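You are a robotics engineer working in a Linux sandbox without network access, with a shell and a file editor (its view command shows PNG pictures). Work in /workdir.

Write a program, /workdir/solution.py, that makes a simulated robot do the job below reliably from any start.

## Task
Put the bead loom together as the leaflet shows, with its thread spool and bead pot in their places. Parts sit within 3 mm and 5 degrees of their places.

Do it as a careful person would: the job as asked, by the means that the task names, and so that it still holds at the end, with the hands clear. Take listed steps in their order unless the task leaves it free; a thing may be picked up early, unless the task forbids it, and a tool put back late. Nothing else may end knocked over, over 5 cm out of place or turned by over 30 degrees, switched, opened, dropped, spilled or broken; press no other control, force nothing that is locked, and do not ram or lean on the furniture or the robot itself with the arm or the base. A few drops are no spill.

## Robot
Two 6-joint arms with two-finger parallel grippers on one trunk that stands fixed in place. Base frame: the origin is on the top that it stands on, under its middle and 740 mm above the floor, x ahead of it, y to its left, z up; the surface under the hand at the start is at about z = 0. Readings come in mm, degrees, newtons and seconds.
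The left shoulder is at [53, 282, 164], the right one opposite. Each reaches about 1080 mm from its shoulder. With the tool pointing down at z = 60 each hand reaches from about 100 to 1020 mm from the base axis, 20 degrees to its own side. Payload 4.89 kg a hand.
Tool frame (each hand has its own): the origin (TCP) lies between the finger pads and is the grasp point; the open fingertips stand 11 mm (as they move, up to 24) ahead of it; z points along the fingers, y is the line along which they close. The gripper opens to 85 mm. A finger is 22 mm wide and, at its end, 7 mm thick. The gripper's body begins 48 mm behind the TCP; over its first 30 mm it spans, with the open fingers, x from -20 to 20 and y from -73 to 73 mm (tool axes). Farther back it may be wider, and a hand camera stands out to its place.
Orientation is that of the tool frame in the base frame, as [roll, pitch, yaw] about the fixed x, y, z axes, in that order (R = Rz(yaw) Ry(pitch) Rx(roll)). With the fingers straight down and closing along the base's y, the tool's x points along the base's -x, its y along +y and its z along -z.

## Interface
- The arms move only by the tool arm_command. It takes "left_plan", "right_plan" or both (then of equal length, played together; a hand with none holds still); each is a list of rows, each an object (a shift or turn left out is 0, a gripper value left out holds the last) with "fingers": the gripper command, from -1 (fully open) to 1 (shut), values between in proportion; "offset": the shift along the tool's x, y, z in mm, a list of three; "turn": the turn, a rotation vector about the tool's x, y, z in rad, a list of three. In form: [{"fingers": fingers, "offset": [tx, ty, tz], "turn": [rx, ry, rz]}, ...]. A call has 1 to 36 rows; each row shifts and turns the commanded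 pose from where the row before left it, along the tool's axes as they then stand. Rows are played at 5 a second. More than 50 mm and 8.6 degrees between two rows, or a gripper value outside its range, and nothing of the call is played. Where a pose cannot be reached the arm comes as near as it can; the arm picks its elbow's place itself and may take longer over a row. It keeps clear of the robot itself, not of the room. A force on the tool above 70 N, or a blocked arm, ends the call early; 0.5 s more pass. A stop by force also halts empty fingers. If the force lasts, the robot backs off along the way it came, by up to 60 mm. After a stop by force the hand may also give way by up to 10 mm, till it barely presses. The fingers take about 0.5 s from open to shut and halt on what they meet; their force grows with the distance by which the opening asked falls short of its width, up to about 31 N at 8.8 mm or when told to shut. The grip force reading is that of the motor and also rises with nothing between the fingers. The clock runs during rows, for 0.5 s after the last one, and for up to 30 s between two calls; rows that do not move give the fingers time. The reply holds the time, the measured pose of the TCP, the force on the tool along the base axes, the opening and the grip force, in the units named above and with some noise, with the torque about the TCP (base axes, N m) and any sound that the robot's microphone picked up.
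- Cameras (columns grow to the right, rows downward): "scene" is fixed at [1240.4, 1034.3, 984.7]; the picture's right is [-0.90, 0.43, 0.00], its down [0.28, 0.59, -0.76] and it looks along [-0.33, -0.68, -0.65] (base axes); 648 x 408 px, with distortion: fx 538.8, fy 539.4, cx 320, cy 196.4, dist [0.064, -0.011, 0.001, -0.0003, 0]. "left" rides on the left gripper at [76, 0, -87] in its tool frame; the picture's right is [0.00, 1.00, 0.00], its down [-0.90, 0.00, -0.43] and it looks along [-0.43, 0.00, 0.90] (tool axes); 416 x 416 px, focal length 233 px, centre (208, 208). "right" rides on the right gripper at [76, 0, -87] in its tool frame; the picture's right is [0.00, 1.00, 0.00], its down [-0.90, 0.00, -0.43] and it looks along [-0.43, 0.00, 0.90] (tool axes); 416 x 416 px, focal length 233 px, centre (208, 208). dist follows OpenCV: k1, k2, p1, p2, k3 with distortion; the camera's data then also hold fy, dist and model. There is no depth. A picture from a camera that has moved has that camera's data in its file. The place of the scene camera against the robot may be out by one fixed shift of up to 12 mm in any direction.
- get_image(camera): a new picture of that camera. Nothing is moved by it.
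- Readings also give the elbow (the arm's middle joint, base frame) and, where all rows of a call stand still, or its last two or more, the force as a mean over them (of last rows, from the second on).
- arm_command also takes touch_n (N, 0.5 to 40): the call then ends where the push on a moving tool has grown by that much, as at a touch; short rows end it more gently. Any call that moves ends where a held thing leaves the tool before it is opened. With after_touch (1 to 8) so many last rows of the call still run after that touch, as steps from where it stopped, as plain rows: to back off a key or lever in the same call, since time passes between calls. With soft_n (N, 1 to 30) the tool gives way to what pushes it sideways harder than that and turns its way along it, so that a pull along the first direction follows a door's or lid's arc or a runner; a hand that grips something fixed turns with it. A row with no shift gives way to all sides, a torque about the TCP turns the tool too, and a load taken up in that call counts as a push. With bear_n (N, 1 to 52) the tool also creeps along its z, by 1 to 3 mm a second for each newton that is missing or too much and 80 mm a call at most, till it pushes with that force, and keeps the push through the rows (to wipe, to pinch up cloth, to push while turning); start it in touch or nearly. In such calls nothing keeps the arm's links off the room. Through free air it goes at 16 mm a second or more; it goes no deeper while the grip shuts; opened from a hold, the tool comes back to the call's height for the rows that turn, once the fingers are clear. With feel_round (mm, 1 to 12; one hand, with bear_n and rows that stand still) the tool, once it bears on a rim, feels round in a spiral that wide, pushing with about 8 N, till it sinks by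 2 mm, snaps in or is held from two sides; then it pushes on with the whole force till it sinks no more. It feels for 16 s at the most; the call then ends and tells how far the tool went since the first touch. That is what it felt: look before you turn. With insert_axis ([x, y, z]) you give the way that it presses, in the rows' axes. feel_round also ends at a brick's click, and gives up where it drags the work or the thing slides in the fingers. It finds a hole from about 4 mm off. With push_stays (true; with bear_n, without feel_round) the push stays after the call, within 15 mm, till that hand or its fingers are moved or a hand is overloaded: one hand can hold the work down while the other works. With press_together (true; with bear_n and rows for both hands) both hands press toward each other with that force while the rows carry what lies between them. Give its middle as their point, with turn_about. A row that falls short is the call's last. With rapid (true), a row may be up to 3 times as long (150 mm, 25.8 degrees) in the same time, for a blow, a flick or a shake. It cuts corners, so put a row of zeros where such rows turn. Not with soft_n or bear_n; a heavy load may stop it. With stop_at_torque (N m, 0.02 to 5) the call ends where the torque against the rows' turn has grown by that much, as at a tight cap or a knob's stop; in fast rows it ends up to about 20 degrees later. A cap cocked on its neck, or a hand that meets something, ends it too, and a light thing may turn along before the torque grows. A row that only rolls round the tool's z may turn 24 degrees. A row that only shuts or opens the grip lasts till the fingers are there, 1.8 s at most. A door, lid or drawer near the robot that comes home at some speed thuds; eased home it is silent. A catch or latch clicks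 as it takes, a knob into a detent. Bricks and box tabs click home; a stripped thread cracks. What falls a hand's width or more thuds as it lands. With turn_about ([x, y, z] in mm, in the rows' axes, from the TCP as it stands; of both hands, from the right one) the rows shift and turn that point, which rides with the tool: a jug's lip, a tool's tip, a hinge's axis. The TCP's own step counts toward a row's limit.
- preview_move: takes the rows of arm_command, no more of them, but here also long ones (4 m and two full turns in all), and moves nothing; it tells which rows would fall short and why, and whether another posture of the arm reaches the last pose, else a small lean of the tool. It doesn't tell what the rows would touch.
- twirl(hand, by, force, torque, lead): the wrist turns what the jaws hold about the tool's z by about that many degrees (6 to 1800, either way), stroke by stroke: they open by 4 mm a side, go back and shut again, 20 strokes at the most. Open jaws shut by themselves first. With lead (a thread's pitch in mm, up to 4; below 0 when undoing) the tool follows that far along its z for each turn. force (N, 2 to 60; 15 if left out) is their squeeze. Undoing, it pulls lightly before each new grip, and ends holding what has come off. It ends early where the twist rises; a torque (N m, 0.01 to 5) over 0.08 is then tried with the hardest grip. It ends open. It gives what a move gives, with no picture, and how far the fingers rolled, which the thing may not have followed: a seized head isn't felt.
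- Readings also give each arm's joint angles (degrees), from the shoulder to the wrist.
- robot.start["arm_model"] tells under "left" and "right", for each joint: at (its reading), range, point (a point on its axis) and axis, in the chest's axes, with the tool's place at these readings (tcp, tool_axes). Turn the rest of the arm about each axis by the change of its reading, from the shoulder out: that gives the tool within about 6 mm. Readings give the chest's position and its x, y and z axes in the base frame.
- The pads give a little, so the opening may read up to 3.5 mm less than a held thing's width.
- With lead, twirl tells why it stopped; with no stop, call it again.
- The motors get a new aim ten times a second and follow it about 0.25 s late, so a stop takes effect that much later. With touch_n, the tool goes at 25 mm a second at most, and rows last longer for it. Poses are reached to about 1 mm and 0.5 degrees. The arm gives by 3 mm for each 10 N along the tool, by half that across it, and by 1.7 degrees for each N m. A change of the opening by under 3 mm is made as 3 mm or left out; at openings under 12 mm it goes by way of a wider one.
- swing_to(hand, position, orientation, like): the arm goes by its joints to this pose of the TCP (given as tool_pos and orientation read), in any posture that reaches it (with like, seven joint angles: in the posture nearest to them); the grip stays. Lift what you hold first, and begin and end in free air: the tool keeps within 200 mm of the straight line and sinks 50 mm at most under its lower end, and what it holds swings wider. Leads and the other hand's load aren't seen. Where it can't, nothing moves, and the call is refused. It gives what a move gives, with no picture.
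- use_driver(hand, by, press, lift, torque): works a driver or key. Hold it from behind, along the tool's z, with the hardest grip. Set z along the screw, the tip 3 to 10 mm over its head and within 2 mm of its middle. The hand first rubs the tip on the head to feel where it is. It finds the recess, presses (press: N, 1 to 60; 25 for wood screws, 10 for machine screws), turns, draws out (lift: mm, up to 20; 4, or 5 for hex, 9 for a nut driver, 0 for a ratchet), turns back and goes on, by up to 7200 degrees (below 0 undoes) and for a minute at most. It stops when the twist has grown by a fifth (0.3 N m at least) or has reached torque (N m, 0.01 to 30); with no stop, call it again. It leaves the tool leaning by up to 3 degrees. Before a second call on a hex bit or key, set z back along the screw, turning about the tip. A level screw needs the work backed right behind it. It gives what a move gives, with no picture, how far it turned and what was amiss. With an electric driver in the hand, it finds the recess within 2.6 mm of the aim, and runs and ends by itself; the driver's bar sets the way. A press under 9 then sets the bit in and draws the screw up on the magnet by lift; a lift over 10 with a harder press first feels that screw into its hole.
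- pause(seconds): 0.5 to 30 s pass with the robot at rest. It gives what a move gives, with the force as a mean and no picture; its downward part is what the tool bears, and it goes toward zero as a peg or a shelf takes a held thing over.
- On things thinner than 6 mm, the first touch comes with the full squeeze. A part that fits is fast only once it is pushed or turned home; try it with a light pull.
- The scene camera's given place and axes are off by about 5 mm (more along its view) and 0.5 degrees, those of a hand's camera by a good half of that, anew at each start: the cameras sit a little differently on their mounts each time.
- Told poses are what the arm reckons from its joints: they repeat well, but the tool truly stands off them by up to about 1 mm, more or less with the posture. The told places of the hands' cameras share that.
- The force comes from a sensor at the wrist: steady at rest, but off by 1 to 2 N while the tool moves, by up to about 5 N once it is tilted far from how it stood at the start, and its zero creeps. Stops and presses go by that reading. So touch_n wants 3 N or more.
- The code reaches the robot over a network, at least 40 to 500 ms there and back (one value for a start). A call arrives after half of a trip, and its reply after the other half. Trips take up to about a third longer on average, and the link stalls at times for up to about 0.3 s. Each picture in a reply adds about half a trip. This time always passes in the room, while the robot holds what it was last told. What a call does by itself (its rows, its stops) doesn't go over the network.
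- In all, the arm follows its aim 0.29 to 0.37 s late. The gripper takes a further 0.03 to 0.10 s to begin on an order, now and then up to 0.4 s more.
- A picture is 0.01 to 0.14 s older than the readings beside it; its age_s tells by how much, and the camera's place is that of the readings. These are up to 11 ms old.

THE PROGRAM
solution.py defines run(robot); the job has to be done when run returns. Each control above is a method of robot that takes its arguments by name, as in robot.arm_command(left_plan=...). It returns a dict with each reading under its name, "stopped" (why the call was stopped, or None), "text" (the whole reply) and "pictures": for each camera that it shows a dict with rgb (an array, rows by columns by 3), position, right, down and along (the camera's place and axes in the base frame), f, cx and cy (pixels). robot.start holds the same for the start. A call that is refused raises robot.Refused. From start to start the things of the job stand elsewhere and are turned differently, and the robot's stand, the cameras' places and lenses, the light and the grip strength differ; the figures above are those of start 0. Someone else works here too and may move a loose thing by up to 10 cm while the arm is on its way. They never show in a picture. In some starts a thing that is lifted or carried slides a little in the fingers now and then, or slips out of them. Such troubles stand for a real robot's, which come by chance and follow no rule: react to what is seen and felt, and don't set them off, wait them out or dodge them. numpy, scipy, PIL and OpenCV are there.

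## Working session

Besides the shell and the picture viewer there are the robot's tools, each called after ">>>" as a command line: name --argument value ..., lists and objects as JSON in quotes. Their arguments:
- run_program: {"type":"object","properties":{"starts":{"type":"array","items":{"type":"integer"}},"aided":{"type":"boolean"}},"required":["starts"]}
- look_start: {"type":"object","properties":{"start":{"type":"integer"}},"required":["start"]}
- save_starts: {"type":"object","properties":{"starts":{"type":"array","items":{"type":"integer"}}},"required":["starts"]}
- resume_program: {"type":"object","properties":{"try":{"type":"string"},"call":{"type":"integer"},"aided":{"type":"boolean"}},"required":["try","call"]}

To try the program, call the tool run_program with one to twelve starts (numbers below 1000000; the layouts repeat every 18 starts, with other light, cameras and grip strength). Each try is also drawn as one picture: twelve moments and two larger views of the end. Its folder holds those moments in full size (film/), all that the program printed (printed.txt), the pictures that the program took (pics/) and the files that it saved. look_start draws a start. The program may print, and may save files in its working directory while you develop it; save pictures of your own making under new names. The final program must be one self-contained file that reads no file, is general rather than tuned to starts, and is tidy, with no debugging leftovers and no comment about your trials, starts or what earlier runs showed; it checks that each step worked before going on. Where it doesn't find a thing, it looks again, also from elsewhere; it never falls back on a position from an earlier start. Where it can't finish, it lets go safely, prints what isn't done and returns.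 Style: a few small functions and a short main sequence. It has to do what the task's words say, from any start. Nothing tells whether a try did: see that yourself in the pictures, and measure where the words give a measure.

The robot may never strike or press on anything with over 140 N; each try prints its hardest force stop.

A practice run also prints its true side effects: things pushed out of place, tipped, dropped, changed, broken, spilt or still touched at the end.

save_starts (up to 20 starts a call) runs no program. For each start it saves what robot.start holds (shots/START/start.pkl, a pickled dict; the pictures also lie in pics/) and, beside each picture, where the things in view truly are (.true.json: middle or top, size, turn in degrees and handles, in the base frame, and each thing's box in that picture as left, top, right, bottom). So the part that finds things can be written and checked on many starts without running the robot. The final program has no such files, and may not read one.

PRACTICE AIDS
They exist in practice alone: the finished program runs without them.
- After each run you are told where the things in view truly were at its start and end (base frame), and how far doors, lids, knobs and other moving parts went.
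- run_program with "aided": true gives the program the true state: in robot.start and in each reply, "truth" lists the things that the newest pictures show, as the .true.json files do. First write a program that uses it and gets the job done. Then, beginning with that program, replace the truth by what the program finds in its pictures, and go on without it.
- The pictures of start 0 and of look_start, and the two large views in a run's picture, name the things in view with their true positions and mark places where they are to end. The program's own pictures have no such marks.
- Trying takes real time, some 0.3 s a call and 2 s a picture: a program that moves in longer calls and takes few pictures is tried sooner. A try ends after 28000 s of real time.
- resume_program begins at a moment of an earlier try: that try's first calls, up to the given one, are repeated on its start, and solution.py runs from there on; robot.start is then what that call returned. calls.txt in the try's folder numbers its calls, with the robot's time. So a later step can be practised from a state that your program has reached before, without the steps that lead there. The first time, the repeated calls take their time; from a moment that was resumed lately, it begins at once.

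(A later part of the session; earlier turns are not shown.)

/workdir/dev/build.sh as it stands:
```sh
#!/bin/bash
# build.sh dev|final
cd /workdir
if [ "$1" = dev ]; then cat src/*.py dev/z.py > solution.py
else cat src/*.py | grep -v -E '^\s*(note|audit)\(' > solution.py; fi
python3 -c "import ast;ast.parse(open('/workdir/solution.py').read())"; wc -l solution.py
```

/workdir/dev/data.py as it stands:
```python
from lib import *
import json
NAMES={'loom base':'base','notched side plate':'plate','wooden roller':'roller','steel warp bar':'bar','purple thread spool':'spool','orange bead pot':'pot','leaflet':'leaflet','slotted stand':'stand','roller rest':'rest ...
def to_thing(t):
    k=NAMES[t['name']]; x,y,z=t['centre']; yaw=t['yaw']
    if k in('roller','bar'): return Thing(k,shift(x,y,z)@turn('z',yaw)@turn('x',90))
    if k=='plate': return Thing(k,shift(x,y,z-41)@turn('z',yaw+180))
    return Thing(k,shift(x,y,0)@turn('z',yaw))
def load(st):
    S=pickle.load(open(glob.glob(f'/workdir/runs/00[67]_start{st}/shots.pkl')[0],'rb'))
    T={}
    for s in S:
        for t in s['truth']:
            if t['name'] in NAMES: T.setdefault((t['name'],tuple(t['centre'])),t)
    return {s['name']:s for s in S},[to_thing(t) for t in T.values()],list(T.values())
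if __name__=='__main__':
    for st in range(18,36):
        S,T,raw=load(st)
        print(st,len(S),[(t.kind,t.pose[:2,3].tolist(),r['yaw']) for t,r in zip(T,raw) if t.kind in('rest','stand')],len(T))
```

```bash
cd /workdir; cat src/d_wroom.py src/e_plan.py src/e_shove.py
```

```text
# ---------------------------------------------------------------- what is where

class Room:
    """What is known of the table and the things on it."""

    def __init__(self):
        self.things = []
        self.top = self.ground = None      # the cells that lie on the table, and those that are open ground
        self.in_doubt = True

    def all(self, kind):
        return [thing for thing in self.things if thing.kind == kind]

    def besides(self, *left_out):
        return [thing for thing in self.things if thing not in left_out]

    def missing(self):
        return [kind for kind, count in STOCK.items() if len(self.all(kind)) < count]

    def riders(self, holder):
        """The parts that sit in a thing."""
        return [part for part in self.things if seat_of(part, [holder])[0]]

    def open_work(self):
        """The first kind of part in the leaflet's order that isn't all in place: its loose parts and its empty seats."""
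        for base, kind in product(self.all("base"), PLACES):
            empty = [seat for seat in seats_in(base, kind) if not any(sits_at(part, seat) for part in self.all(kind))]
            if empty:
                return [part for part in self.all(kind) if part not in self.riders(base)], empty
        return [], []

    def recheck(self, thing, views, anywhere=False):
        """Brings a thing and its riders up to date, seeking it anywhere if asked to. Tells whether it was found."""
        group = [thing] + self.riders(thing)
        model = replace(thing, parts=[Thing(part.kind, inverse(thing.pose) @ part.pose) for part in group[1:]])
        others = self.besides(*group)
        flat = thing.kind not in PLACES or abs(corners_of(thing.solids())[:, 2].min()) < 0.3
        spread = in_seat(thing.kind) if seat_of(thing, others)[0] else ON_TABLE if flat else propped_up(thing.kind)
        merit, pose = locate(model, views, others, spread)
        if anywhere and merit < (CERTAIN if thing.kind in PLACES else LIKELY):
            merit, pose = find(model, views, others, self.top, (merit, pose))
        if merit < FOUND:
            return False
        motion = pose @ inverse(thing.pose)
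        for member in group:
            member.pose = motion @ member.pose
        self.settle(thing)
        return True

    def settle(self, part):
        """Takes a part that is about in a seat to be exactly in it."""
        holder, seat = seat_of(part, self.things)
        if holder:
            part.pose = seat

    def discover(self, kind, views):
        """Adds a thing of this kind, and with the stand its plates. Tells whether there was one."""
        loads = [[Thing("plate", place) for place in RACK[:4]]] if kind == "stand" and not self.all("plate") else []
        for parts in loads + [[]]:
            merit, pose = find(Thing(kind, np.eye(4), parts), views, self.things, self.top)
            if merit > FOUND:
                self.things += [Thing(kind, pose)] + [Thing(part.kind, pose @ part.pose) for part in parts]
                self.settle(self.things[-1])
                return True
        return False

    def take_stock(self, views):
        """Checks all that is known against views of the whole table, and finds what is missing."""
        if self.top is None:
            self.top = table_top(views)
        for kind, count in STOCK.items():
            for thing in self.all(kind):
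                if not self.recheck(thing, views, anywhere=True) and kind in PLACES:
                    self.things.remove(thing)
            while len(self.all(kind)) < count and self.discover(kind, views):
                pass
            if kind == "base" and self.ground is None:
                fit({base: ON_TABLE for base in self.all(kind)}, views, self.things, calibrate=True)
        if self.ground is None and len(self.all("leaflet")) == STOCK["leaflet"]:
            fit({thing: ON_TABLE for thing in self.things if thing.kind in ("base", "rest", "leaflet")},
                views, self.things, calibrate=True)
            self.ground = open_ground(views, self.things, self.top)
        self.in_doubt = False


# ---------------------------------------------------------------- keeping clear

LINKS = ((8, 56, 60), (4, 60, 60), (16, 62, 45), (4, 43, 43), (2, 43, 43), (4, 43, 43), (2, 43, 43), (4, 43, 43))
BALL_LINK, BALL_SHARE, BALL_RADIUS = map(np.array, zip(*[
    (link, share, first + share * (last - first))
    for link, (count, first, last) in enumerate(LINKS) for share in np.linspace(0, 1, count)]))
BODY_BALLS = np.vstack([solid.balls() for solid in PALM + CAMERA_HOUSINGS])
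TIGHT = np.array([0.8, 8.0, 10.0])       # the least clearance for the fingers, the hand's body and the arm
ROOMY = np.array([5.0, 22.0, 35.0])
IN_TRANSIT = np.array([25.0, 25.0, 30.0])


@lru_cache(None)
def finger_balls(gap):
    """The corners of the fingertips, then balls that fill the fingers."""
    tips = [(x, side * (gap / 2 + y), tip_ahead(gap), 0) for x in (-11, 0, 11) for y in (0, 7) for side in (-1, 1)]
    return np.vstack([tips] + [solid.balls() for solid in finger_solids(gap)])


def ball_clearance(poses, balls, things):
    return (distances(carry(poses, balls[:, :3]), things, 26 + balls[:, 3].max()) - balls[:, 3]).min(-1)


def arm_clearance(side, joints, things):
    corners = arm_at(side, joints)[1]
    first, last = corners[..., BALL_LINK, :], corners[..., BALL_LINK + 1, :]
    return (distances(first + BALL_SHARE[:, None] * (last - first), things, 100) - BALL_RADIUS).min(-1)


def clearances(side, joints, balls, things):
    """The room left round these balls (the fingers and what they hold), the hand's body and the arm."""
    tools = arm_at(side, joints)[0]
    return np.stack([ball_clearance(tools, balls, things), ball_clearance(tools, BODY_BALLS, things),
                     arm_clearance(side, joints, things)], -1)


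def crowding(room_left, which):
    """What it costs to come this near to things with the fingers (0), the hand's body (1) or the arm (2)."""
    lack = np.maximum(ROOMY[which] - room_left, 0) / (ROOMY - TIGHT)[which]
    return np.where(lack > 1, np.inf, 3 * lack ** 2)


def joint_line(start, end):
    return np.linspace(start, end, int(np.abs(end - start)[:5].max() / 1.2 + abs(end - start)[5] / 8) + 2)


def find_route(side, start, end, balls, things):
    """Joint angles to pass through from start to end without touching anything, or None."""
    needs = np.minimum(IN_TRANSIT, clearances(side, np.array([start, end]), balls, things) - 2)
    if needs[1].min() < -4:
        return None

    def is_free(a, b, need):
        line = joint_line(a, b)
        return (arm_clearance(side, line, things) > need[2]).all() and (clearances(side, line, balls, things) > need).all()

    if is_free(start, end, needs.min(0)):
        return [end]
    chance = np.random.default_rng(0)
    exits = [[], []]
    for attempt in range(150):
        for which, joints in enumerate((start, end)):
            rise = np.array([0, -1, 0, -1, 0, 0]) * (4 + 4 * (attempt % 8))
            via = joints + rise + chance.normal(size=6) * [4, 3, 10, 12, 8, 0] * min(attempt // 8, 6) / 3
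            if (via < JOINT_LOW).any() or (via > JOINT_HIGH).any() or not is_free(joints, via, needs[which]):
                continue
            exits[which].append(via)
            for other in exits[1 - which][::-1][:4]:
                if is_free(via, other, IN_TRANSIT):
                    return [via, other][::1 - 2 * which] + [end]
    return None


# ---------------------------------------------------------------- choosing grips

BACK_OFF = 55.0
ENTRY = {"plate": 12.0, "spool": 32.0, "pot": 8.0, "roller": 18.0, "bar": 14.0}      # how deep each part goes into its seat
RISE = {kind: depth + 24 for kind, depth in ENTRY.items()}


@dataclass
class Grip:
    tool: np.ndarray       # the tool's pose in the part's frame
    width: float
    opening: float
    cost: float


def grip_at(frame, pad, width, opening, cost):
    """A grip with the tool turned as frame is, and the fingertips this far past frame's origin."""
    return Grip(frame @ shift(0, 0, pad - tip_ahead(width)), width, opening, cost)


def plate_grips():
    grips = []
    for flip, tilt in product((0, 180), range(-90, 91, 10)):
        lean = turn("y", tilt) @ turn("z", flip) @ DOWN
        for x, z, cost in ((8, 48, 0), (0, 42, 0.2), (15, 55, 0.3), (0, 34, 0.5), (16, 63, 1), (-14, 36, 1)):
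            grips += [grip_at(shift(x, 0, z) @ lean, 11, 12, opening, cost + extra)
                      for opening, extra in ((26, 0), (20, 0.7))]
        slant = np.radians(abs(tilt))
        clear_of_table = -np.sign(tilt) * (9 * np.sin(slant) + 11 * np.cos(slant) - 4)
        for z, (y, cost) in product((44, 28), ((0, 2.5), (clear_of_table, 3.5))):
            grips.append(grip_at(shift(0, y, z) @ turn("z", -90) @ lean, 9, 60, 74, cost))
    return grips


def rod_grips(diameter):
    grips = []
    for roll, along, depth in product(range(-40, 41, 10), (0, -14, 14), (3, 4, 5, 7, 10)):
        slant = np.radians(abs(roll))
        frame = shift(0, 0, along) @ turn("y", 90 + roll)
        pad = (depth - 11 * np.sin(slant)) / np.cos(slant)
        cost = 16 / depth ** 1.3 + abs(along) / 20 + 4 * slant ** 2
        grips += [grip_at(frame, pad, diameter, diameter + spare, cost + extra) for spare, extra in ((14, 0), (7, 1))]
    return grips


def drum_grips(diameter, heights):
    return [grip_at(shift(0, 0, z) @ turn("y", tilt) @ DOWN, 10, diameter, diameter + spare, cost + extra)
            for (z, cost), tilt, (spare, extra) in product(heights, range(-150, 151, 10), ((16, 0), (8, 1)))]


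def usable(kind, grips):
    """The grips in which nothing but the pads touches the part."""
    def room_left(grip):
        balls = np.vstack([finger_balls(grip.opening), BODY_BALLS])
        return min((solid.distance(carry(grip.tool, balls[:, :3])) - balls[:, 3]).min() for solid in SHAPES[kind])

    return [grip for grip in grips if room_left(grip) > 2.5]


def spins(step):
    return [turn("z", angle) for angle in np.arange(0, 360, step)]


GRIPS = {kind: usable(kind, grips) for kind, grips in {
    "plate": plate_grips(), "roller": rod_grips(22), "bar": rod_grips(12),
    "spool": drum_grips(32, ((22, 0), (30, 0.5))), "pot": drum_grips(40, ((26, 0), (31, 0.5)))}.items()}
ROD_SYMMETRIES = np.array([spin @ turn("x", flip) for spin in spins(5) for flip in (0, 180)])
SYMMETRIES = {"plate": np.eye(4)[None], "roller": ROD_SYMMETRIES, "bar": ROD_SYMMETRIES,
              "spool": np.array([spin @ flip for spin in spins(15) for flip in (np.eye(4), shift(0, 0, 38) @ DOWN)]),
              "pot": np.array(spins(15))}


@dataclass
class Transfer:
    """How one arm moves a part: the grip, and the part's pose where it is taken and where it is set down."""
    part: Thing
    side: str
    grip: Grip
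    source: np.ndarray
    target: np.ndarray
    cost: float

    @property
    def tools(self):
        return [self.source @ self.grip.tool, self.target @ self.grip.tool]


class GripCosts:
    """What each grip costs at one pose of a part, for each way that the part can be turned into itself."""

    def __init__(self, side, kind, pose, things, failed):
        self.side, self.things, self.grips = side, things, GRIPS[kind]
        self.poses = pose @ SYMMETRIES[kind]
        tools = self.poses[None] @ np.array([grip.tool for grip in self.grips])[:, None]
        self.stations = np.stack([tools, tools @ shift(0, 0, -BACK_OFF), shift(0, 0, RISE[kind]) @ tools], 2)
        tilt = np.degrees(np.arccos(np.clip(-tools[..., 2, 2], -1, 1)))
        lowest = np.array([carry(row, finger_balls(grip.opening)[:12, :3])[..., 2].min(1)
                           for row, grip in zip(tools, self.grips)])
        likely = (tilt < 75) & (lowest > TIGHT[0])
        self.joints = np.full(tilt.shape + (3, 6), np.nan)
        self.joints[likely] = joints_for(side, self.stations[likely])
        stretch = np.maximum(30 - self.joints[..., 2].min(-1), 0) / 16
        self.costs = np.where(np.isfinite(stretch), (tilt / 28) ** 2 + stretch ** 2, np.inf)
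        for tool in (tool for transfer in failed if transfer.side == side for tool in transfer.tools):
            self.costs += 2 * np.exp(-(((tools - tool) / [0.4, 0.4, 0.4, 30]) ** 2).sum((2, 3)))
        self.known = np.isinf(self.costs)

    def work_out(self, totals):
        """Adds the cost of crowding for the most promising grips that still lack it."""
        totals = np.where(self.known, np.inf, totals)
        batch = np.argsort(totals, None)[:min(200, np.isfinite(totals).sum())]
        grip, way = np.unravel_index(batch, totals.shape)
        costs = crowding(arm_clearance(self.side, self.joints[grip, way], self.things).min(1), 2)
        costs += crowding(ball_clearance(self.stations[grip, way], BODY_BALLS, self.things).min(1), 1)
        openings = np.array([self.grips[index].opening for index in grip])
        for opening in set(openings[np.isfinite(costs)]):
            at = np.isfinite(costs) & (openings == opening)
            stations = self.stations[grip[at], way[at]]
            costs[at] += crowding(ball_clearance(stations, finger_balls(opening), self.things).min(1), 0)
        self.costs[grip, way] += costs
        self.known[grip, way] = True


def join(part, source, target, limit):
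    """The cheapest transfer that one grip allows between two poses, or None."""
    own = np.array([grip.cost for grip in source.grips])
    while True:
        floors = own + source.costs.min(1) + target.costs.min(1)
        best = floors.argmin()
        if not floors[best] < limit:
            return None
        first, second = source.costs[best].argmin(), target.costs[best].argmin()
        if not source.known[best, first]:
            source.work_out(source.costs + (own + target.costs.min(1))[:, None])
        elif not target.known[best, second]:
            target.work_out(target.costs + (own + source.costs.min(1))[:, None])
        else:
            return Transfer(part, source.side, source.grips[best], source.poses[first], target.poses[second], floors[best])


def plan_transfer(part, targets, things, failed, limit):
    """The cheapest way for either arm to take a part to one of the targets for less than limit, or None.

    Ways that are like the failed ones cost more.
    """
    others = [thing for thing in things if thing is not part]
    best = None
    for side in SIDES:
        source = GripCosts(side, part.kind, part.pose, others, failed)
        for pose in targets if source.costs.min() < limit else ():
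            target = GripCosts(side, part.kind, pose, others, failed)
            best = join(part, source, target, best.cost if best else limit) or best
    return best


# ---------------------------------------------------------------- sliding the leaflets out of the arms' way

PINCHES = [Grip(shift(0, 55, 265) @ turn("x", -29.8) @ shift(0, 0, -28) @ turn("z", angle) @ DOWN, 3, 45, 0)
           for angle in (0, 180)]
PINCH_BACK_OFF = 85.0
SKIM = 12.0       # a leaflet is carried so low that it stays upright if it slips
SHOVE_COST = 2.5


@dataclass
class Shove:
    """How one arm slides a leaflet: the grip, and the leaflet's poses along the way."""
    leaflet: Thing
    side: str
    grip: Grip
    way: np.ndarray
    cost: float


def leaflet_poses(leaflet, things, room):
    """A grid of places and turns that has the leaflet's own pose in it.

    Gives the poses with room for it, how crowded each is, and the pairs of them that are neighbours.
    """
    clearance = ndimage.distance_transform_edt(room.ground | (ground_clearance([leaflet]) < CELL)) * CELL - CELL
    clearance = np.minimum(clearance, ground_clearance([thing for thing in things if thing is not leaflet]))
    for mirror in SIDES.values():
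        clearance = np.minimum(clearance, np.linalg.norm((CELLS - SHOULDER * mirror)[..., :2], axis=-1) - 125)
    crowding = np.where(clearance < CELL, 1e4, np.exp(-clearance / 8)) * (ground_clearance([leaflet]) > CELL)
    x, y = leaflet.pose[:2, 3] % 10
    places = np.stack(np.meshgrid(np.arange(390 + x, 660, 10), np.arange(-800 + y, 800, 10), [0], indexing="ij"), -1)
    turns = np.array([moved(leaflet.pose, -leaflet.pose[:3, 3]) @ spin for spin in spins(5)])
    patch = (CELLS[:99, :99] - CELLS[49, 49]).reshape(-1, 3)
    footprints = [np.float64(BOUNDS["leaflet"].at(pose).distance(patch) < 0).reshape(99, 99) for pose in turns]
    crowded = np.concatenate([look_up(cv2.filter2D(crowding, -1, each), places) for each in footprints], -1)
    roomy = (crowded < 1e4) & (look_up(ndimage.distance_transform_edt(room.top), places) * CELL > 55)
    roomy[[0, -1]] = False
    i, j, k = np.nonzero(roomy)
    poses, index = turns[k], np.full(roomy.shape, -1)
    poses[:, :3, 3], index[roomy] = places[i, j, 0], np.arange(len(k))
    pairs = np.vstack([np.c_[index[roomy], np.roll(index, step, (0, 1, 2))[roomy]]
                       for step in product((-1, 0, 1), repeat=3) if step > (0, 0, 0)])
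    return poses, np.maximum(crowded[roomy], 0), pairs[pairs[:, 1] >= 0]


def plan_shove(leaflet, regret, things, room):
    """The way to slide a leaflet to the pose that is least regretted among those that it can get to, or None."""
    poses, crowded, pairs = leaflet_poses(leaflet, things, room)
    lengths = np.linalg.norm((poses[pairs[:, 0]] - poses[pairs[:, 1]]) @ np.diag([140, 0, 0, 1]), axis=(1, 2))
    regrets, shoves = regret(poses) + 0.5 * crowded, []
    for side, grip in product(SIDES, PINCHES):
        tools = np.stack([poses @ grip.tool, poses @ grip.tool @ shift(0, 0, -PINCH_BACK_OFF)], 1)
        reached = np.isfinite(joints_for(side, tools, -3)).all((1, 2))
        effort = (1 + crowded / 20) * np.linalg.norm(poses[:, :3, 3] - SHOULDER * SIDES[side], axis=1) / 500
        kept = reached[pairs].all(1)
        graph = sparse.csr_matrix(((lengths * effort[pairs].mean(1))[kept], pairs[kept].T), (len(poses),) * 2)
        for start in np.flatnonzero(reached & (np.abs(poses - leaflet.pose).max((1, 2)) < 0.01)):
            efforts, previous = dijkstra(graph, False, start, True)
            way = [np.argmin(regrets + 0.02 * efforts)]
            cost = regrets[way[0]] + 0.02 * efforts[way[0]]
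            while way[0] != start:
                way.insert(0, previous[way[0]])
            shoves.append(Shove(leaflet, side, grip, rounded(poses[way]), cost))
    return min(shoves, key=lambda shove: shove.cost, default=None)


def rounded(way):
    """The same way with its corners smoothed."""
    track = np.c_[way[:, :2, 3], np.unwrap(np.arctan2(way[:, 1, 0], way[:, 0, 0]))]
    x, y, yaw = ndimage.gaussian_filter1d(np.pad(track, ((3, 3), (0, 0)), "edge"), 1.0, 0, mode="nearest").T
    return step_pose(np.c_[x, y, np.zeros((len(x), 3)), yaw])


def aside(direction):
    """The regret for a leaflet that should stand far to the left (1) or right (-1), and near the robot."""
    return lambda poses: (carry(poses, BOUNDS["leaflet"].corners()) @ [0.35, -direction, 0]).max(-1)


def near(goal):
    """The regret for a leaflet that should stand at this pose: how far off its corners are."""
    return lambda poses: np.linalg.norm(carry(poses - goal, BOUNDS["leaflet"].corners()), axis=-1).max(-1)


def clearings(room):
    """Ways to arrange the leaflets: for each the shoves that it takes, and all things as they would then stand."""
    def shoved(clearing, leaflet, direction):
        shoves, things = clearing
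        shove, regret = plan_shove(leaflet, aside(direction), things, room), aside(direction)
        if shove and regret(shove.way[-1]) < regret(leaflet.pose) - 35:
            return shoves + [shove], [Thing("leaflet", shove.way[-1]) if thing is leaflet else thing for thing in things]
        return clearing

    found = [([], room.things)]
    if room.ground is not None:
        right, left = sorted(room.all("leaflet"), key=lambda leaflet: leaflet.pose[1, 3])
        found += [shoved(found[0], left, 1), shoved(found[0], right, -1)]
        found += [shoved(found[1], right, direction) for direction in (-1, 1)]
    return list({id(clearing): clearing for clearing in found}.values())
```

```bash
cd /workdir; cat src/f_hand.py src/g_job.py; cat dev/z.py
```

```text
# ---------------------------------------------------------------- moving

class Setback(Exception):
    """A step did not work out."""


class Surprise(Setback):
    """A step was sound, but a thing slipped or was not where it had been."""


def straight(start, end):
    """Poses along the straight way from one pose to another."""
    return np.array([start @ step_pose(share * step_between(start, end)) for share in np.linspace(0, 1, 9)])


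def rows_along(poses, stride):
    """Rows that lead through closely spaced poses, gently at both ends and by at most stride mm each."""
    steps = np.array([step_between(a, b) for a, b in zip(poses, poses[1:])])
    lengths = np.maximum(np.linalg.norm(steps[:, :3], axis=1), 330 * np.linalg.norm(steps[:, 3:], axis=1))
    ends = np.r_[0, np.cumsum(lengths + 1e-6)]
    count = int(np.ceil(ends[-1] / stride)) + 2 * (ends[-1] > stride)
    speeds = np.minimum(np.minimum(np.arange(count), np.arange(count)[::-1]) + 1, 3)
    stops = np.interp(np.r_[0, np.cumsum(speeds)] / speeds.sum() * ends[-1], ends, np.arange(len(ends)))
    index = np.minimum(stops.astype(int), len(steps) - 1)
    poses = [poses[i] @ step_pose((stop - i) * steps[i]) for i, stop in zip(index, stops)]
    steps = [step_between(a, b).tolist() for a, b in zip(poses, poses[1:])]
    return [{"offset": step[:3], "turn": step[3:]} for step in steps]


class Hand:
    """One arm with its gripper and camera."""

    def __init__(self, robot, side):
        self.robot, self.side, self.reading, self.camera = robot, side, robot.start, Camera()
        self.held = self.grip = self.hold = None      # the thing in the fingers, how it was taken, its pose in the tool's frame

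    @property
    def pose(self):
        return shift(*self.reading[self.side + "_tool_pos"]) @ turn("xyz", *self.reading[self.side + "_orientation"])

    @property
    def gap(self):
        return self.reading[self.side + "_finger_gap"]

    def command(self, rows, **options):
        """Plays the rows; tells whether they ended at a touch."""
        for first in range(0, len(rows), 36):
            try:
                self.reading = self.robot.arm_command(**{self.side + "_plan": rows[first:first + 36]}, **options)
            except self.robot.Refused as refusal:
                raise Setback(f"the {self.side} arm refused a move: {refusal}")
            note(self.side, self.reading["time"], len(rows), options, self.pose[:3, 3].round(1), self.gap, self.reading[self.side + "_force"], (self.reading["stopped"] or "")[:110])
            stop = self.reading["stopped"] or ""
            if self.held:
                self.held.pose = self.pose @ self.hold
                if self.gap < self.grip.width / 2 or "left the tool" in stop:
                    kind, self.held = self.held.kind, None
                    raise Surprise(f"the {kind} slipped out of the fingers")
            if "as was asked" in stop:
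                return True
            if stop and "feel_round" not in options:
                raise Setback(f"the {self.side} arm {stop}")
        return False

    def follow(self, poses, stride, **options):
        """Moves through closely spaced poses; tells whether it ended at a touch."""
        return self.command(rows_along(poses, stride) + [{}], **options)

    def slide(self, pose, stride=15.0, **options):
        return self.follow(straight(self.pose, pose), stride, **options)

    def travel(self, pose, things):
        """Moves to a pose by a way that is clear of the things."""
        balls = finger_balls(round(self.gap))
        if self.held:
            balls = np.vstack([balls] + [solid.at(self.hold).balls() for solid in SHAPES[self.held.kind]])
        start, end = joints_for(self.side, self.pose, 12), joints_for(self.side, pose, 6)
        others = [thing for thing in things if thing is not self.held]
        route = np.isfinite(start + end).all() and find_route(self.side, start, end, balls, others)
        if not route:
            raise Setback(f"the {self.side} arm has no free way")
        for a, b in zip([start] + route, route):
            self.follow(arm_at(self.side, joint_line(a, b))[0], 32 if self.held else 45)
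        if np.linalg.norm(self.pose[:3, 3] - pose[:3, 3]) > 10:
            raise Setback(f"the {self.side} arm fell short")

    def set_gap(self, gap):
        self.command([{"fingers": float(np.clip(1 - gap / 42.5, -1, 1))}, {}])

    def grasp(self, thing, grip):
        """Moves in on a thing by touch, and shuts the fingers on it."""
        tool = thing.pose @ grip.tool
        self.slide(tool @ shift(0, 0, -45))
        self.slide(tool, 5, touch_n=4)
        if np.linalg.norm(self.pose[:3, 3] - tool[:3, 3]) > 5:
            raise Setback(f"the fingers met something on their way to the {thing.kind}")
        self.set_gap(0)
        if not max(grip.width - 6, 1) < self.gap < grip.width + 3:
            raise Setback(f"the fingers did not shut on the {thing.kind}")
        self.held, self.grip, self.hold = thing, grip, inverse(grip.tool)

    def release(self, opening, back_off):
        self.held = None
        self.set_gap(opening)
        self.slide(self.pose @ shift(0, 0, -back_off), 10)

    def view(self):
        picture = self.robot.get_image(camera=self.side)["pictures"][self.side]
        return View(picture, self.camera, [solid.at(self.pose, 1) for solid in finger_solids(self.gap) + PALM])


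# ---------------------------------------------------------------- the job

PARKED = (400, -560, 450, 0, 0)      # x, y, z, turn and lean of the right hand; the left one mirrors it
LOOKOUTS = [(450, -260, 450, 0, 0), (480, -520, 430, 0, 15), (720, -560, 310, 35, -20), (820, -560, 310, 100, -20),
            (820, -200, 310, 100, -20), (720, -30, 310, 35, -20), (820, -300, 310, -100, -20)]


def hover(side, x, y, z, yaw, lean):
    mirror = SIDES[side][1]
    return shift(x, mirror * y, z) @ turn("z", mirror * yaw) @ turn("y", lean) @ DOWN


class Job:
    def __init__(self, robot):
        self.hands, self.room = {side: Hand(robot, side) for side in SIDES}, Room()
        self.chance = np.random.default_rng(0)
        self.busy = None        # the hand that is out over the table
        self.homes = {}         # where each leaflet stood before it was first moved
        self.failed = []        # transfers that did not work out
        self.looks = 0

    def use(self, side):
        """Parks the other hand, so that this one has the table to itself."""
        if self.busy and self.busy.side != side:
            self.park()
        self.busy = self.hands[side]
        return self.busy

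    def park(self):
        if self.busy:
            self.busy.travel(hover(self.busy.side, *PARKED), self.room.things)
        self.busy = None

    def look_round(self, side):
        """Pictures of one half of the table, from other places each time."""
        hand, views = self.use(side), []
        hand.set_gap(0)
        for lookout in LOOKOUTS:
            change = self.chance.uniform(-1, 1, 5) * [30, 50, 0, 20, 0] * (self.looks > 0)
            with suppress(Setback):
                hand.travel(hover(side, *(lookout + change)), self.room.things)
                views.append(hand.view())
        if hand.camera.grey is None:
            hand.camera.grey = commonest_grey(views)
        return views

    def survey(self):
        """Finds out where everything is, looking again while something is missing."""
        views = [self.busy.view()] if self.busy else []
        for _ in range(3):
            views += [view for side in sorted(SIDES, key=lambda side: self.hands[side] is not self.busy)
                      for view in self.look_round(side)]
            self.looks += 1
            self.room.take_stock(views)
            audit("survey", self.room)
            if not self.room.missing():
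                break

    def confirm(self, thing, view):
        """Corrects a thing's pose from close by."""
        if not self.room.recheck(thing, [view]):
            raise Surprise(f"the {thing.kind} is not where it should be")

    def best_transfer(self, parts, targets, options):
        """The cheapest transfer of one of the parts to one of the targets, and the shoves that have to come first."""
        best, limit = (None, []), 30.0
        for (shoves, things), part in product(options, parts):
            transfer = plan_transfer(part, targets, things, self.failed, limit - SHOVE_COST * len(shoves))
            if transfer:
                best, limit = (transfer, shoves), transfer.cost + SHOVE_COST * len(shoves)
        return best

    def stopovers(self, part):
        """Poses in which a part could be set down on the table, at random."""
        room = self.room
        clearance = np.minimum(ground_clearance(room.besides(part)), ndimage.distance_transform_edt(room.top & room.ground) * CELL)
        spots = CELLS[(clearance > BOUNDS[part.kind].half.max() + 25) & (np.abs(CELLS[..., 0] - 780) < 130)]
        for spot in self.chance.permutation(spots)[:60]:
            yield shift(*spot) @ turn("z", self.chance.uniform(0, 360)) @ self.chance.choice(ATTITUDES[part.kind])

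    def plan_detour(self, parts, seats, options):
        """A transfer that sets a part down where it can be taken with another grip, and the shoves before it."""
        detours = []
        for part in parts:
            for pose in self.stopovers(part):
                there, shoves = self.best_transfer([part], [pose], options)
                if there and len(detours) < 6:
                    stand_in = Thing(part.kind, pose)
                    later = [(each, [thing for thing in things if thing is not part]) for each, things in options]
                    onward = self.best_transfer([stand_in], seats, later)[0]
                    detours += [(there.cost + SHOVE_COST * len(shoves) + onward.cost, there, shoves)] if onward else []
        return min(detours, key=itemgetter(0))[1:] if detours else (None, [])

    def inspect(self, part, view):
        """Corrects the pose of a part, and first that of what it sits in."""
        holder = seat_of(part, self.room.things)[0]
        for thing in [holder, part] if holder else [part]:
            self.confirm(thing, view)

    def take(self, hand, transfer):
        """Takes hold of a part, if it lies as planned. Tells whether it did."""
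        part, grip = transfer.part, transfer.grip
        planned, symmetry = part.pose, inverse(part.pose) @ transfer.source
        hand.set_gap(grip.opening)
        hand.travel(transfer.source @ grip.tool @ shift(0, 0, -BACK_OFF), self.room.things)
        self.inspect(part, hand.view())
        audit("before grip", self.room, part)
        if max(mismatch(part.kind, part.pose, planned)) > 7 or seat_of(part, self.room.all("base"))[0]:
            return False
        part.pose = part.pose @ symmetry
        hand.grasp(part, grip)
        return True

    def aim(self, hand, holder):
        """Looks at how the held part lies in the fingers, and at the thing that it is to go into."""
        part, view = hand.held, hand.view()
        part.pose = hand.pose @ inverse(hand.grip.tool)
        part.pose = locate_held(part, hand.pose, view, self.room.besides(part))
        hand.hold = inverse(hand.pose) @ part.pose
        if holder:
            self.confirm(holder, view)
        audit("aiming", self.room, part, *[holder] * bool(holder))

    def put_down(self, hand, target):
        """Lowers the held part onto a target by touch, feeling for the seat if it is one, and lets go of it there."""
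        part, entry = hand.held, ENTRY[hand.held.kind]
        holder = seat_of(Thing(part.kind, target), self.room.things)[0]
        frame = holder or Thing(part.kind, target)
        place = inverse(frame.pose) @ target

        def tool_at(height):
            return moved(frame.pose @ place, height * UP) @ inverse(hand.hold)

        def height():
            return part.pose[2, 3] - target[2, 3]

        hand.travel(tool_at(RISE[part.kind]), self.room.things)
        for attempt in range(3):
            for stop in (RISE[part.kind], entry + 5):
                hand.slide(tool_at(stop), 5, touch_n=4)
                self.aim(hand, holder)
            hand.slide(tool_at(height()), 3)
            touched = hand.slide(tool_at(-20), 2, touch_n=4)
            if holder and touched and height() > 3:
                hand.command([{}, {}], bear_n=10, feel_round=4 + 2 * attempt, insert_axis=(-hand.pose[2, :3]).tolist())
            note("height", round(height(), 1))
            if not holder or height() < entry / 2:
                part.pose = frame.pose @ place
                return hand.release(hand.grip.opening, BACK_OFF)
            hand.slide(moved(hand.pose, (entry + 8 - height()) * UP), 5)
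        raise Setback(f"the {part.kind} does not go in")

    def transfer(self, transfer):
        """Moves a part to its target and checks it there; a part that does not get there is put back."""
        hand, part = self.use(transfer.side), transfer.part
        if not self.take(hand, transfer):
            return
        source = part.pose
        try:
            hand.slide(moved(hand.pose, RISE[part.kind] * UP), 6)
            self.put_down(hand, transfer.target)
        except Setback:
            if hand.held:
                hand.slide(moved(hand.pose, 20 * UP), 5)
                self.put_down(hand, source)
            part.pose = source
            raise
        self.inspect(part, hand.view())
        audit("released", self.room, part)

    def shove(self, shove):
        """Pinches a leaflet by its top edge and slides it along its way."""
        hand, leaflet, grip = self.use(shove.side), shove.leaflet, shove.grip
        hand.set_gap(grip.opening)
        hand.travel(leaflet.pose @ grip.tool @ shift(0, 0, -PINCH_BACK_OFF), self.room.things)
        self.homes.setdefault(leaflet, leaflet.pose)
        audit("before pinch", self.room, leaflet, shot=hand)
        hand.grasp(leaflet, grip)
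        way = moved(shove.way, SKIM * UP) @ grip.tool
        try:
            hand.slide(moved(hand.pose, SKIM * UP), 4)
            hand.follow(np.vstack([[hand.pose], way[3:]]), 20)
            hand.slide(moved(way[-1], -(SKIM + 4) * UP), 3, touch_n=5)
        finally:
            leaflet.pose = grounded(leaflet.pose)
        if near(shove.way[-1])(leaflet.pose) > 25:
            raise Setback("the leaflet did not get to its place")
        leaflet.pose = shove.way[-1]
        hand.release(grip.opening, PINCH_BACK_OFF)
        audit("shoved", self.room, leaflet, shot=hand)

    def assemble(self):
        """Takes the next step in building the loom. Tells whether there was one."""
        parts, seats = self.room.open_work()
        if not parts:
            return False
        options = clearings(self.room)
        transfer, shoves = self.best_transfer(parts, seats, options)
        if not transfer:
            transfer, shoves = self.plan_detour(parts, seats, options)
        note("==== PLAN", parts[0].kind, transfer and (transfer.side, round(transfer.cost, 1), transfer.source[:3, 3], transfer.target[:3, 3], (transfer.source @ transfer.grip.tool)[:3, 2], (transfer.target @ transfer.grip.tool)[:3, 2]), [(s.side, s.way[-1][:2, 3]) for s in shoves])
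        if shoves:
            self.shove(shoves[0])
        elif transfer:
            try:
                self.transfer(transfer)
            except Setback as setback:
                self.failed += [] if isinstance(setback, Surprise) else [transfer]
                raise
        return bool(transfer)

    def displaced(self, by):
        return [leaflet for leaflet, home in self.homes.items() if near(home)(leaflet.pose) > by]

    def tidy(self):
        """Slides a leaflet back to where it stood, the one moved last if it can. Tells whether there was one."""
        shoves = [plan_shove(leaflet, near(self.homes[leaflet]), self.room.things, self.room) for leaflet in self.displaced(28)[::-1]]
        shoves = [shove for shove in shoves if shove and near(shove.way[0])(shove.way[-1]) > 12]
        if shoves:
            self.shove(min(shoves, key=lambda shove: near(self.homes[shove.leaflet])(shove.way[-1]) > 25))
        return bool(shoves)

    def let_go(self):
        """Gets the busy hand free: sets down what it still holds, opens and backs away."""
        hand = self.busy
        if hand and hand.held:
            with suppress(Setback):
                hand.slide(moved(hand.pose, -corners_of(hand.held.solids())[:, 2].min() * UP - 5 * UP), 4, touch_n=4)
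        if hand:
            with suppress(Setback):
                hand.release(hand.gap + 12, BACK_OFF)

    def persist(self, step, tries):
        """Repeats a step while there is one to take, taking stock anew after each setback."""
        for _ in range(tries):
            try:
                if self.room.in_doubt:
                    self.survey()
                if not step():
                    return
            except Setback as setback:
                print(f"Setback: {setback}.")
                note("SETBACK", setback)
                self.let_go()
                self.room.in_doubt = True

    def undone(self):
        """What the last look showed to be left to do."""
        room = self.room
        seated = [part.kind for base in room.all("base") for part in room.riders(base)]
        return ([f"{len(places) - seated.count(kind)} x {kind} not in place" for kind, places in PLACES.items()
                 if seated.count(kind) < len(places)] + ["a leaflet is not back in its place"] * bool(self.displaced(45)))


def run(robot):
    job = Job(robot)
    for _ in range(3):
        job.persist(job.assemble, 40)
        job.persist(job.tidy, 10)
        job.room.in_doubt = True
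        job.persist(job.park, 3)
        if not job.undone():
            print("The loom is put together.")
            return
    print("Not done:", "; ".join(job.undone()))


# ---- development harness
import pickle, time, traceback
np.set_printoptions(precision=1,suppress=True,linewidth=200)
LOG=open('log.txt','w'); T0=time.time()
def note(*a):
    a=[np.r_[x[:3,3],Rotation.from_matrix(x[:3,:3]).as_euler('xyz',degrees=True)] if isinstance(x,np.ndarray) and x.shape==(4,4) else x for x in a]
    print('%4.0f'%(time.time()-T0),*a,file=LOG,flush=True)
NAMES={'loom base':'base','notched side plate':'plate','wooden roller':'roller','steel warp bar':'bar','purple thread spool':'spool','orange bead pot':'pot','leaflet':'leaflet','slotted stand':'stand','roller rest':'rest'}
SHOTS=[]; EVENTS=[]; JOB=[]
def off(thing,truth):
    c=[t for t in truth if NAMES.get(t['name'])==thing.kind]
    if not c: return thing.kind+':?'
    m=thing.middle+{'base':0,'leaflet':0}.get(thing.kind,0)*UP
    t=min(c,key=lambda t:np.linalg.norm(t['centre']-m)); d=m-t['centre']
    if thing.kind=='leaflet': d[2]=0
    ax=thing.pose[:3,2] if thing.kind in('roller','bar') else thing.pose[:3,0]
    a=np.degrees(np.arctan2(ax[1],ax[0]))-t['yaw']+90*(thing.kind in('roller','bar'))+180*(thing.kind=='plate')
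    per=360 if thing.kind in('base','plate','leaflet') else 180
    a=0 if thing.kind in('pot','spool') else (a+per/2)%per-per/2
    return '%s:%.1f,%.1f,%.1f/%.1f'%(thing.kind,*d,a)+('t%d'%t['tilt'] if t['tilt']>1 and thing.kind not in('roller','bar') else '')+'!!'*int(np.linalg.norm(d)>5 or abs(a)>6)
def audit(tag,room,*things,shot=None):
    if shot: shot.view()
    EVENTS.append(dict(tag=tag,shot=len(SHOTS),things=[(t.kind,t.pose) for t in room.things],which=[room.things.index(t) for t in things if t in room.things],top=room.top if tag=='survey' else None,ground=room.ground if tag=='survey' else None))
    truth=[t for s in (SHOTS[-13:] if tag=='survey' else SHOTS[-1:]) for t in s['truth'] or []]
    note('AUDIT',tag,*[off(t,truth) for t in things or room.things],*(['MISSING',room.missing()] if room.missing() else []))
_view=Hand.view
def view(self):
    r=self.robot.get_image(camera=self.side)
    SHOTS.append(dict(hand=self.side,name='x',pic=r['pictures'][self.side],T=self.pose,gap=self.gap,truth=r.get('truth'),held=self.held and (self.held.kind,self.hold),mount=self.camera.mount,grey=self.camera.grey,things=[(t.kind,t.pose) for t in JOB[0].room.things]))
    note('shot',len(SHOTS)-1)
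    return View(r['pictures'][self.side],self.camera,[solid.at(self.pose,1) for solid in finger_solids(self.gap)+PALM])
Hand.view=view
_init=Job.__init__
def init(self,robot): _init(self,robot); JOB.append(self)
Job.__init__=init
_run=run
def run(robot):
    try: _run(robot)
    except Exception: note(traceback.format_exc()); raise
    finally:
        pickle.dump(SHOTS,open('shots.pkl','wb')); pickle.dump(EVENTS,open('events.pkl','wb')); note('END')
```

```bash
cd /workdir; dev/build.sh dev; export OMP_NUM_THREADS=1; time python3 -c "import solution"; cat dev/rp.py; python3 - <<'E'
import pickle,glob
print(glob.glob('/tmp/room*.pkl'))
E
```

```text
1705 solution.py
# replay helpers for runs of the real program
import sys,time; sys.path.insert(0,'/workdir/dev')
from data import *
import lib
np.set_printoptions(precision=1,suppress=True,linewidth=170)
def load_run(run):
    d=glob.glob(f'/workdir/runs/{run}')[0]
    return pickle.load(open(d+'/shots.pkl','rb')),pickle.load(open(d+'/events.pkl','rb'))
def views_of(shots,fresh=False,cams=None):
    cams=cams or {h:Camera() for h in SIDES}
    V=[View(s['pic'],cams[s['hand']],[x.at(s['T'],1) for x in finger_solids(s['gap'])+PALM]) for s in shots]
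    for h,c in cams.items():
        own=[s for s in shots if s['hand']==h]
        if not own: continue
        if fresh or own[-1]['grey'] is None: c.grey=commonest_grey([v for v in V if v.camera is c])
        else: c.grey,c.mount=own[-1]['grey'],own[-1]['mount']
    return V
def truth_of(shots):
    T={}
    for s in shots:
        for t in s['truth'] or []:
            if t['name'] in NAMES: T.setdefault((t['name'],tuple(np.round(t['centre'],0))),t)
    return [to_thing(t) for t in T.values()],list(T.values())
def mapim(m): return np.uint8(m[::-1,::-1]*255)
['/tmp/room012_start42.pkl', '/tmp/room013_start66.pkl', '/tmp/room012_start61.pkl', '/tmp/room012_start63.pkl', '/tmp/room012_start65.pkl', '/tmp/room012_start64.pkl', '/tmp/room012_start41.pkl', '/tmp/room012_start62.pkl', '/tmp/room013_start67.pkl', '/tmp/room012_start58.pkl']
real	0m0.625s
user	0m0.555s
sys	0m0.039s
```

>>> run_program --starts '[66]' --aided true

```text
start 66: the program ran to its end; ended at 1307 s after 508 calls; force stops 0; side effects: none; picture: runs/014_start66/film.png
truly, at the start (base frame, mm): loom base middle [806.0, 70.0, 26.0], turned 86.0 degrees; notched side plate middle [889.0, -319.0, 46.0], turned -25.0 degrees; notched side plate middle [909.0, -277.0, 46.0], turned -25.0 degrees; notched side plate middle [928.0, -235.0, 46.0], turned -25.0 degrees; notched side plate middle [948.0, -194.0, 46.0], turned -25.0 degrees; wooden roller middle [895.0, 500.0, 11.0], turned -166.0 degrees; steel warp bar middle [742.0, 262.0, 6.0], turned 98.0 degrees; wooden roller middle [996.0, 139.0, 11.0], turned 61.0 degrees; steel warp bar middle [802.0, 427.0, 6.0], turned -172.0 degrees; purple thread spool middle [751.0, -195.0, 19.0], turned -44.0 degrees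; orange bead pot middle [743.0, 323.0, 18.0], turned -6.0 degrees; leaflet middle [554.0, 285.0, 133.0], turned -90.0 degrees; jump ring wire spool middle [400.0, -670.0, 75.0], turned -180.0 degrees; blue gemstone middle [308.0, 267.0, 13.0], turned -90.0 degrees; red gemstone middle [250.0, 322.0, 14.0], turned -90.0 degrees; jar lid middle [500.0, -890.0, 128.0], turned 180.0 degrees
truly, at the end (base frame, mm): loom base middle [794.0, 74.0, 26.0], turned 87.0 degrees; notched side plate middle [746.0, -36.0, 49.0], turned -93.0 degrees; notched side plate middle [830.0, -41.0, 49.0], turned -93.0 degrees; notched side plate middle [842.0, 183.0, 49.0], turned 87.0 degrees; notched side plate middle [758.0, 188.0, 49.0], turned 87.0 degrees; wooden roller middle [800.0, 199.0, 56.0], turned -93.0 degrees; steel warp bar middle [799.0, 169.0, 83.0], turned 87.0 degrees; wooden roller middle [788.0, -52.0, 56.0], turned 87.0 degrees; steel warp bar middle [788.0, -22.0, 83.0], turned -93.0 degrees; purple thread spool middle [792.0, 38.0, 39.0], turned -99.0 degrees; orange bead pot middle [796.0, 109.0, 30.0], turned -10.0 degrees; jump ring wire spool middle [400.0, -670.0, 75.0], turned -180.0 degrees
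Setback: the fingers did not shut on the pot.
Setback: the plate does not go in.
Setback: the bar slipped out of the fingers.
solution.py:912: UserWarning: Gimbal lock detected. Setting third angle to zero since it is not possible to uniquely determine all angles.
  merit, pose = locate(model, views, others, spread)
solution.py:914: UserWarning: Gimbal lock detected. Setting third angle to zero since it is not possible to uniquely determine all angles.
  merit, pose = find(model, views, others, self.top, (merit, pose))
The loom is put together.
```

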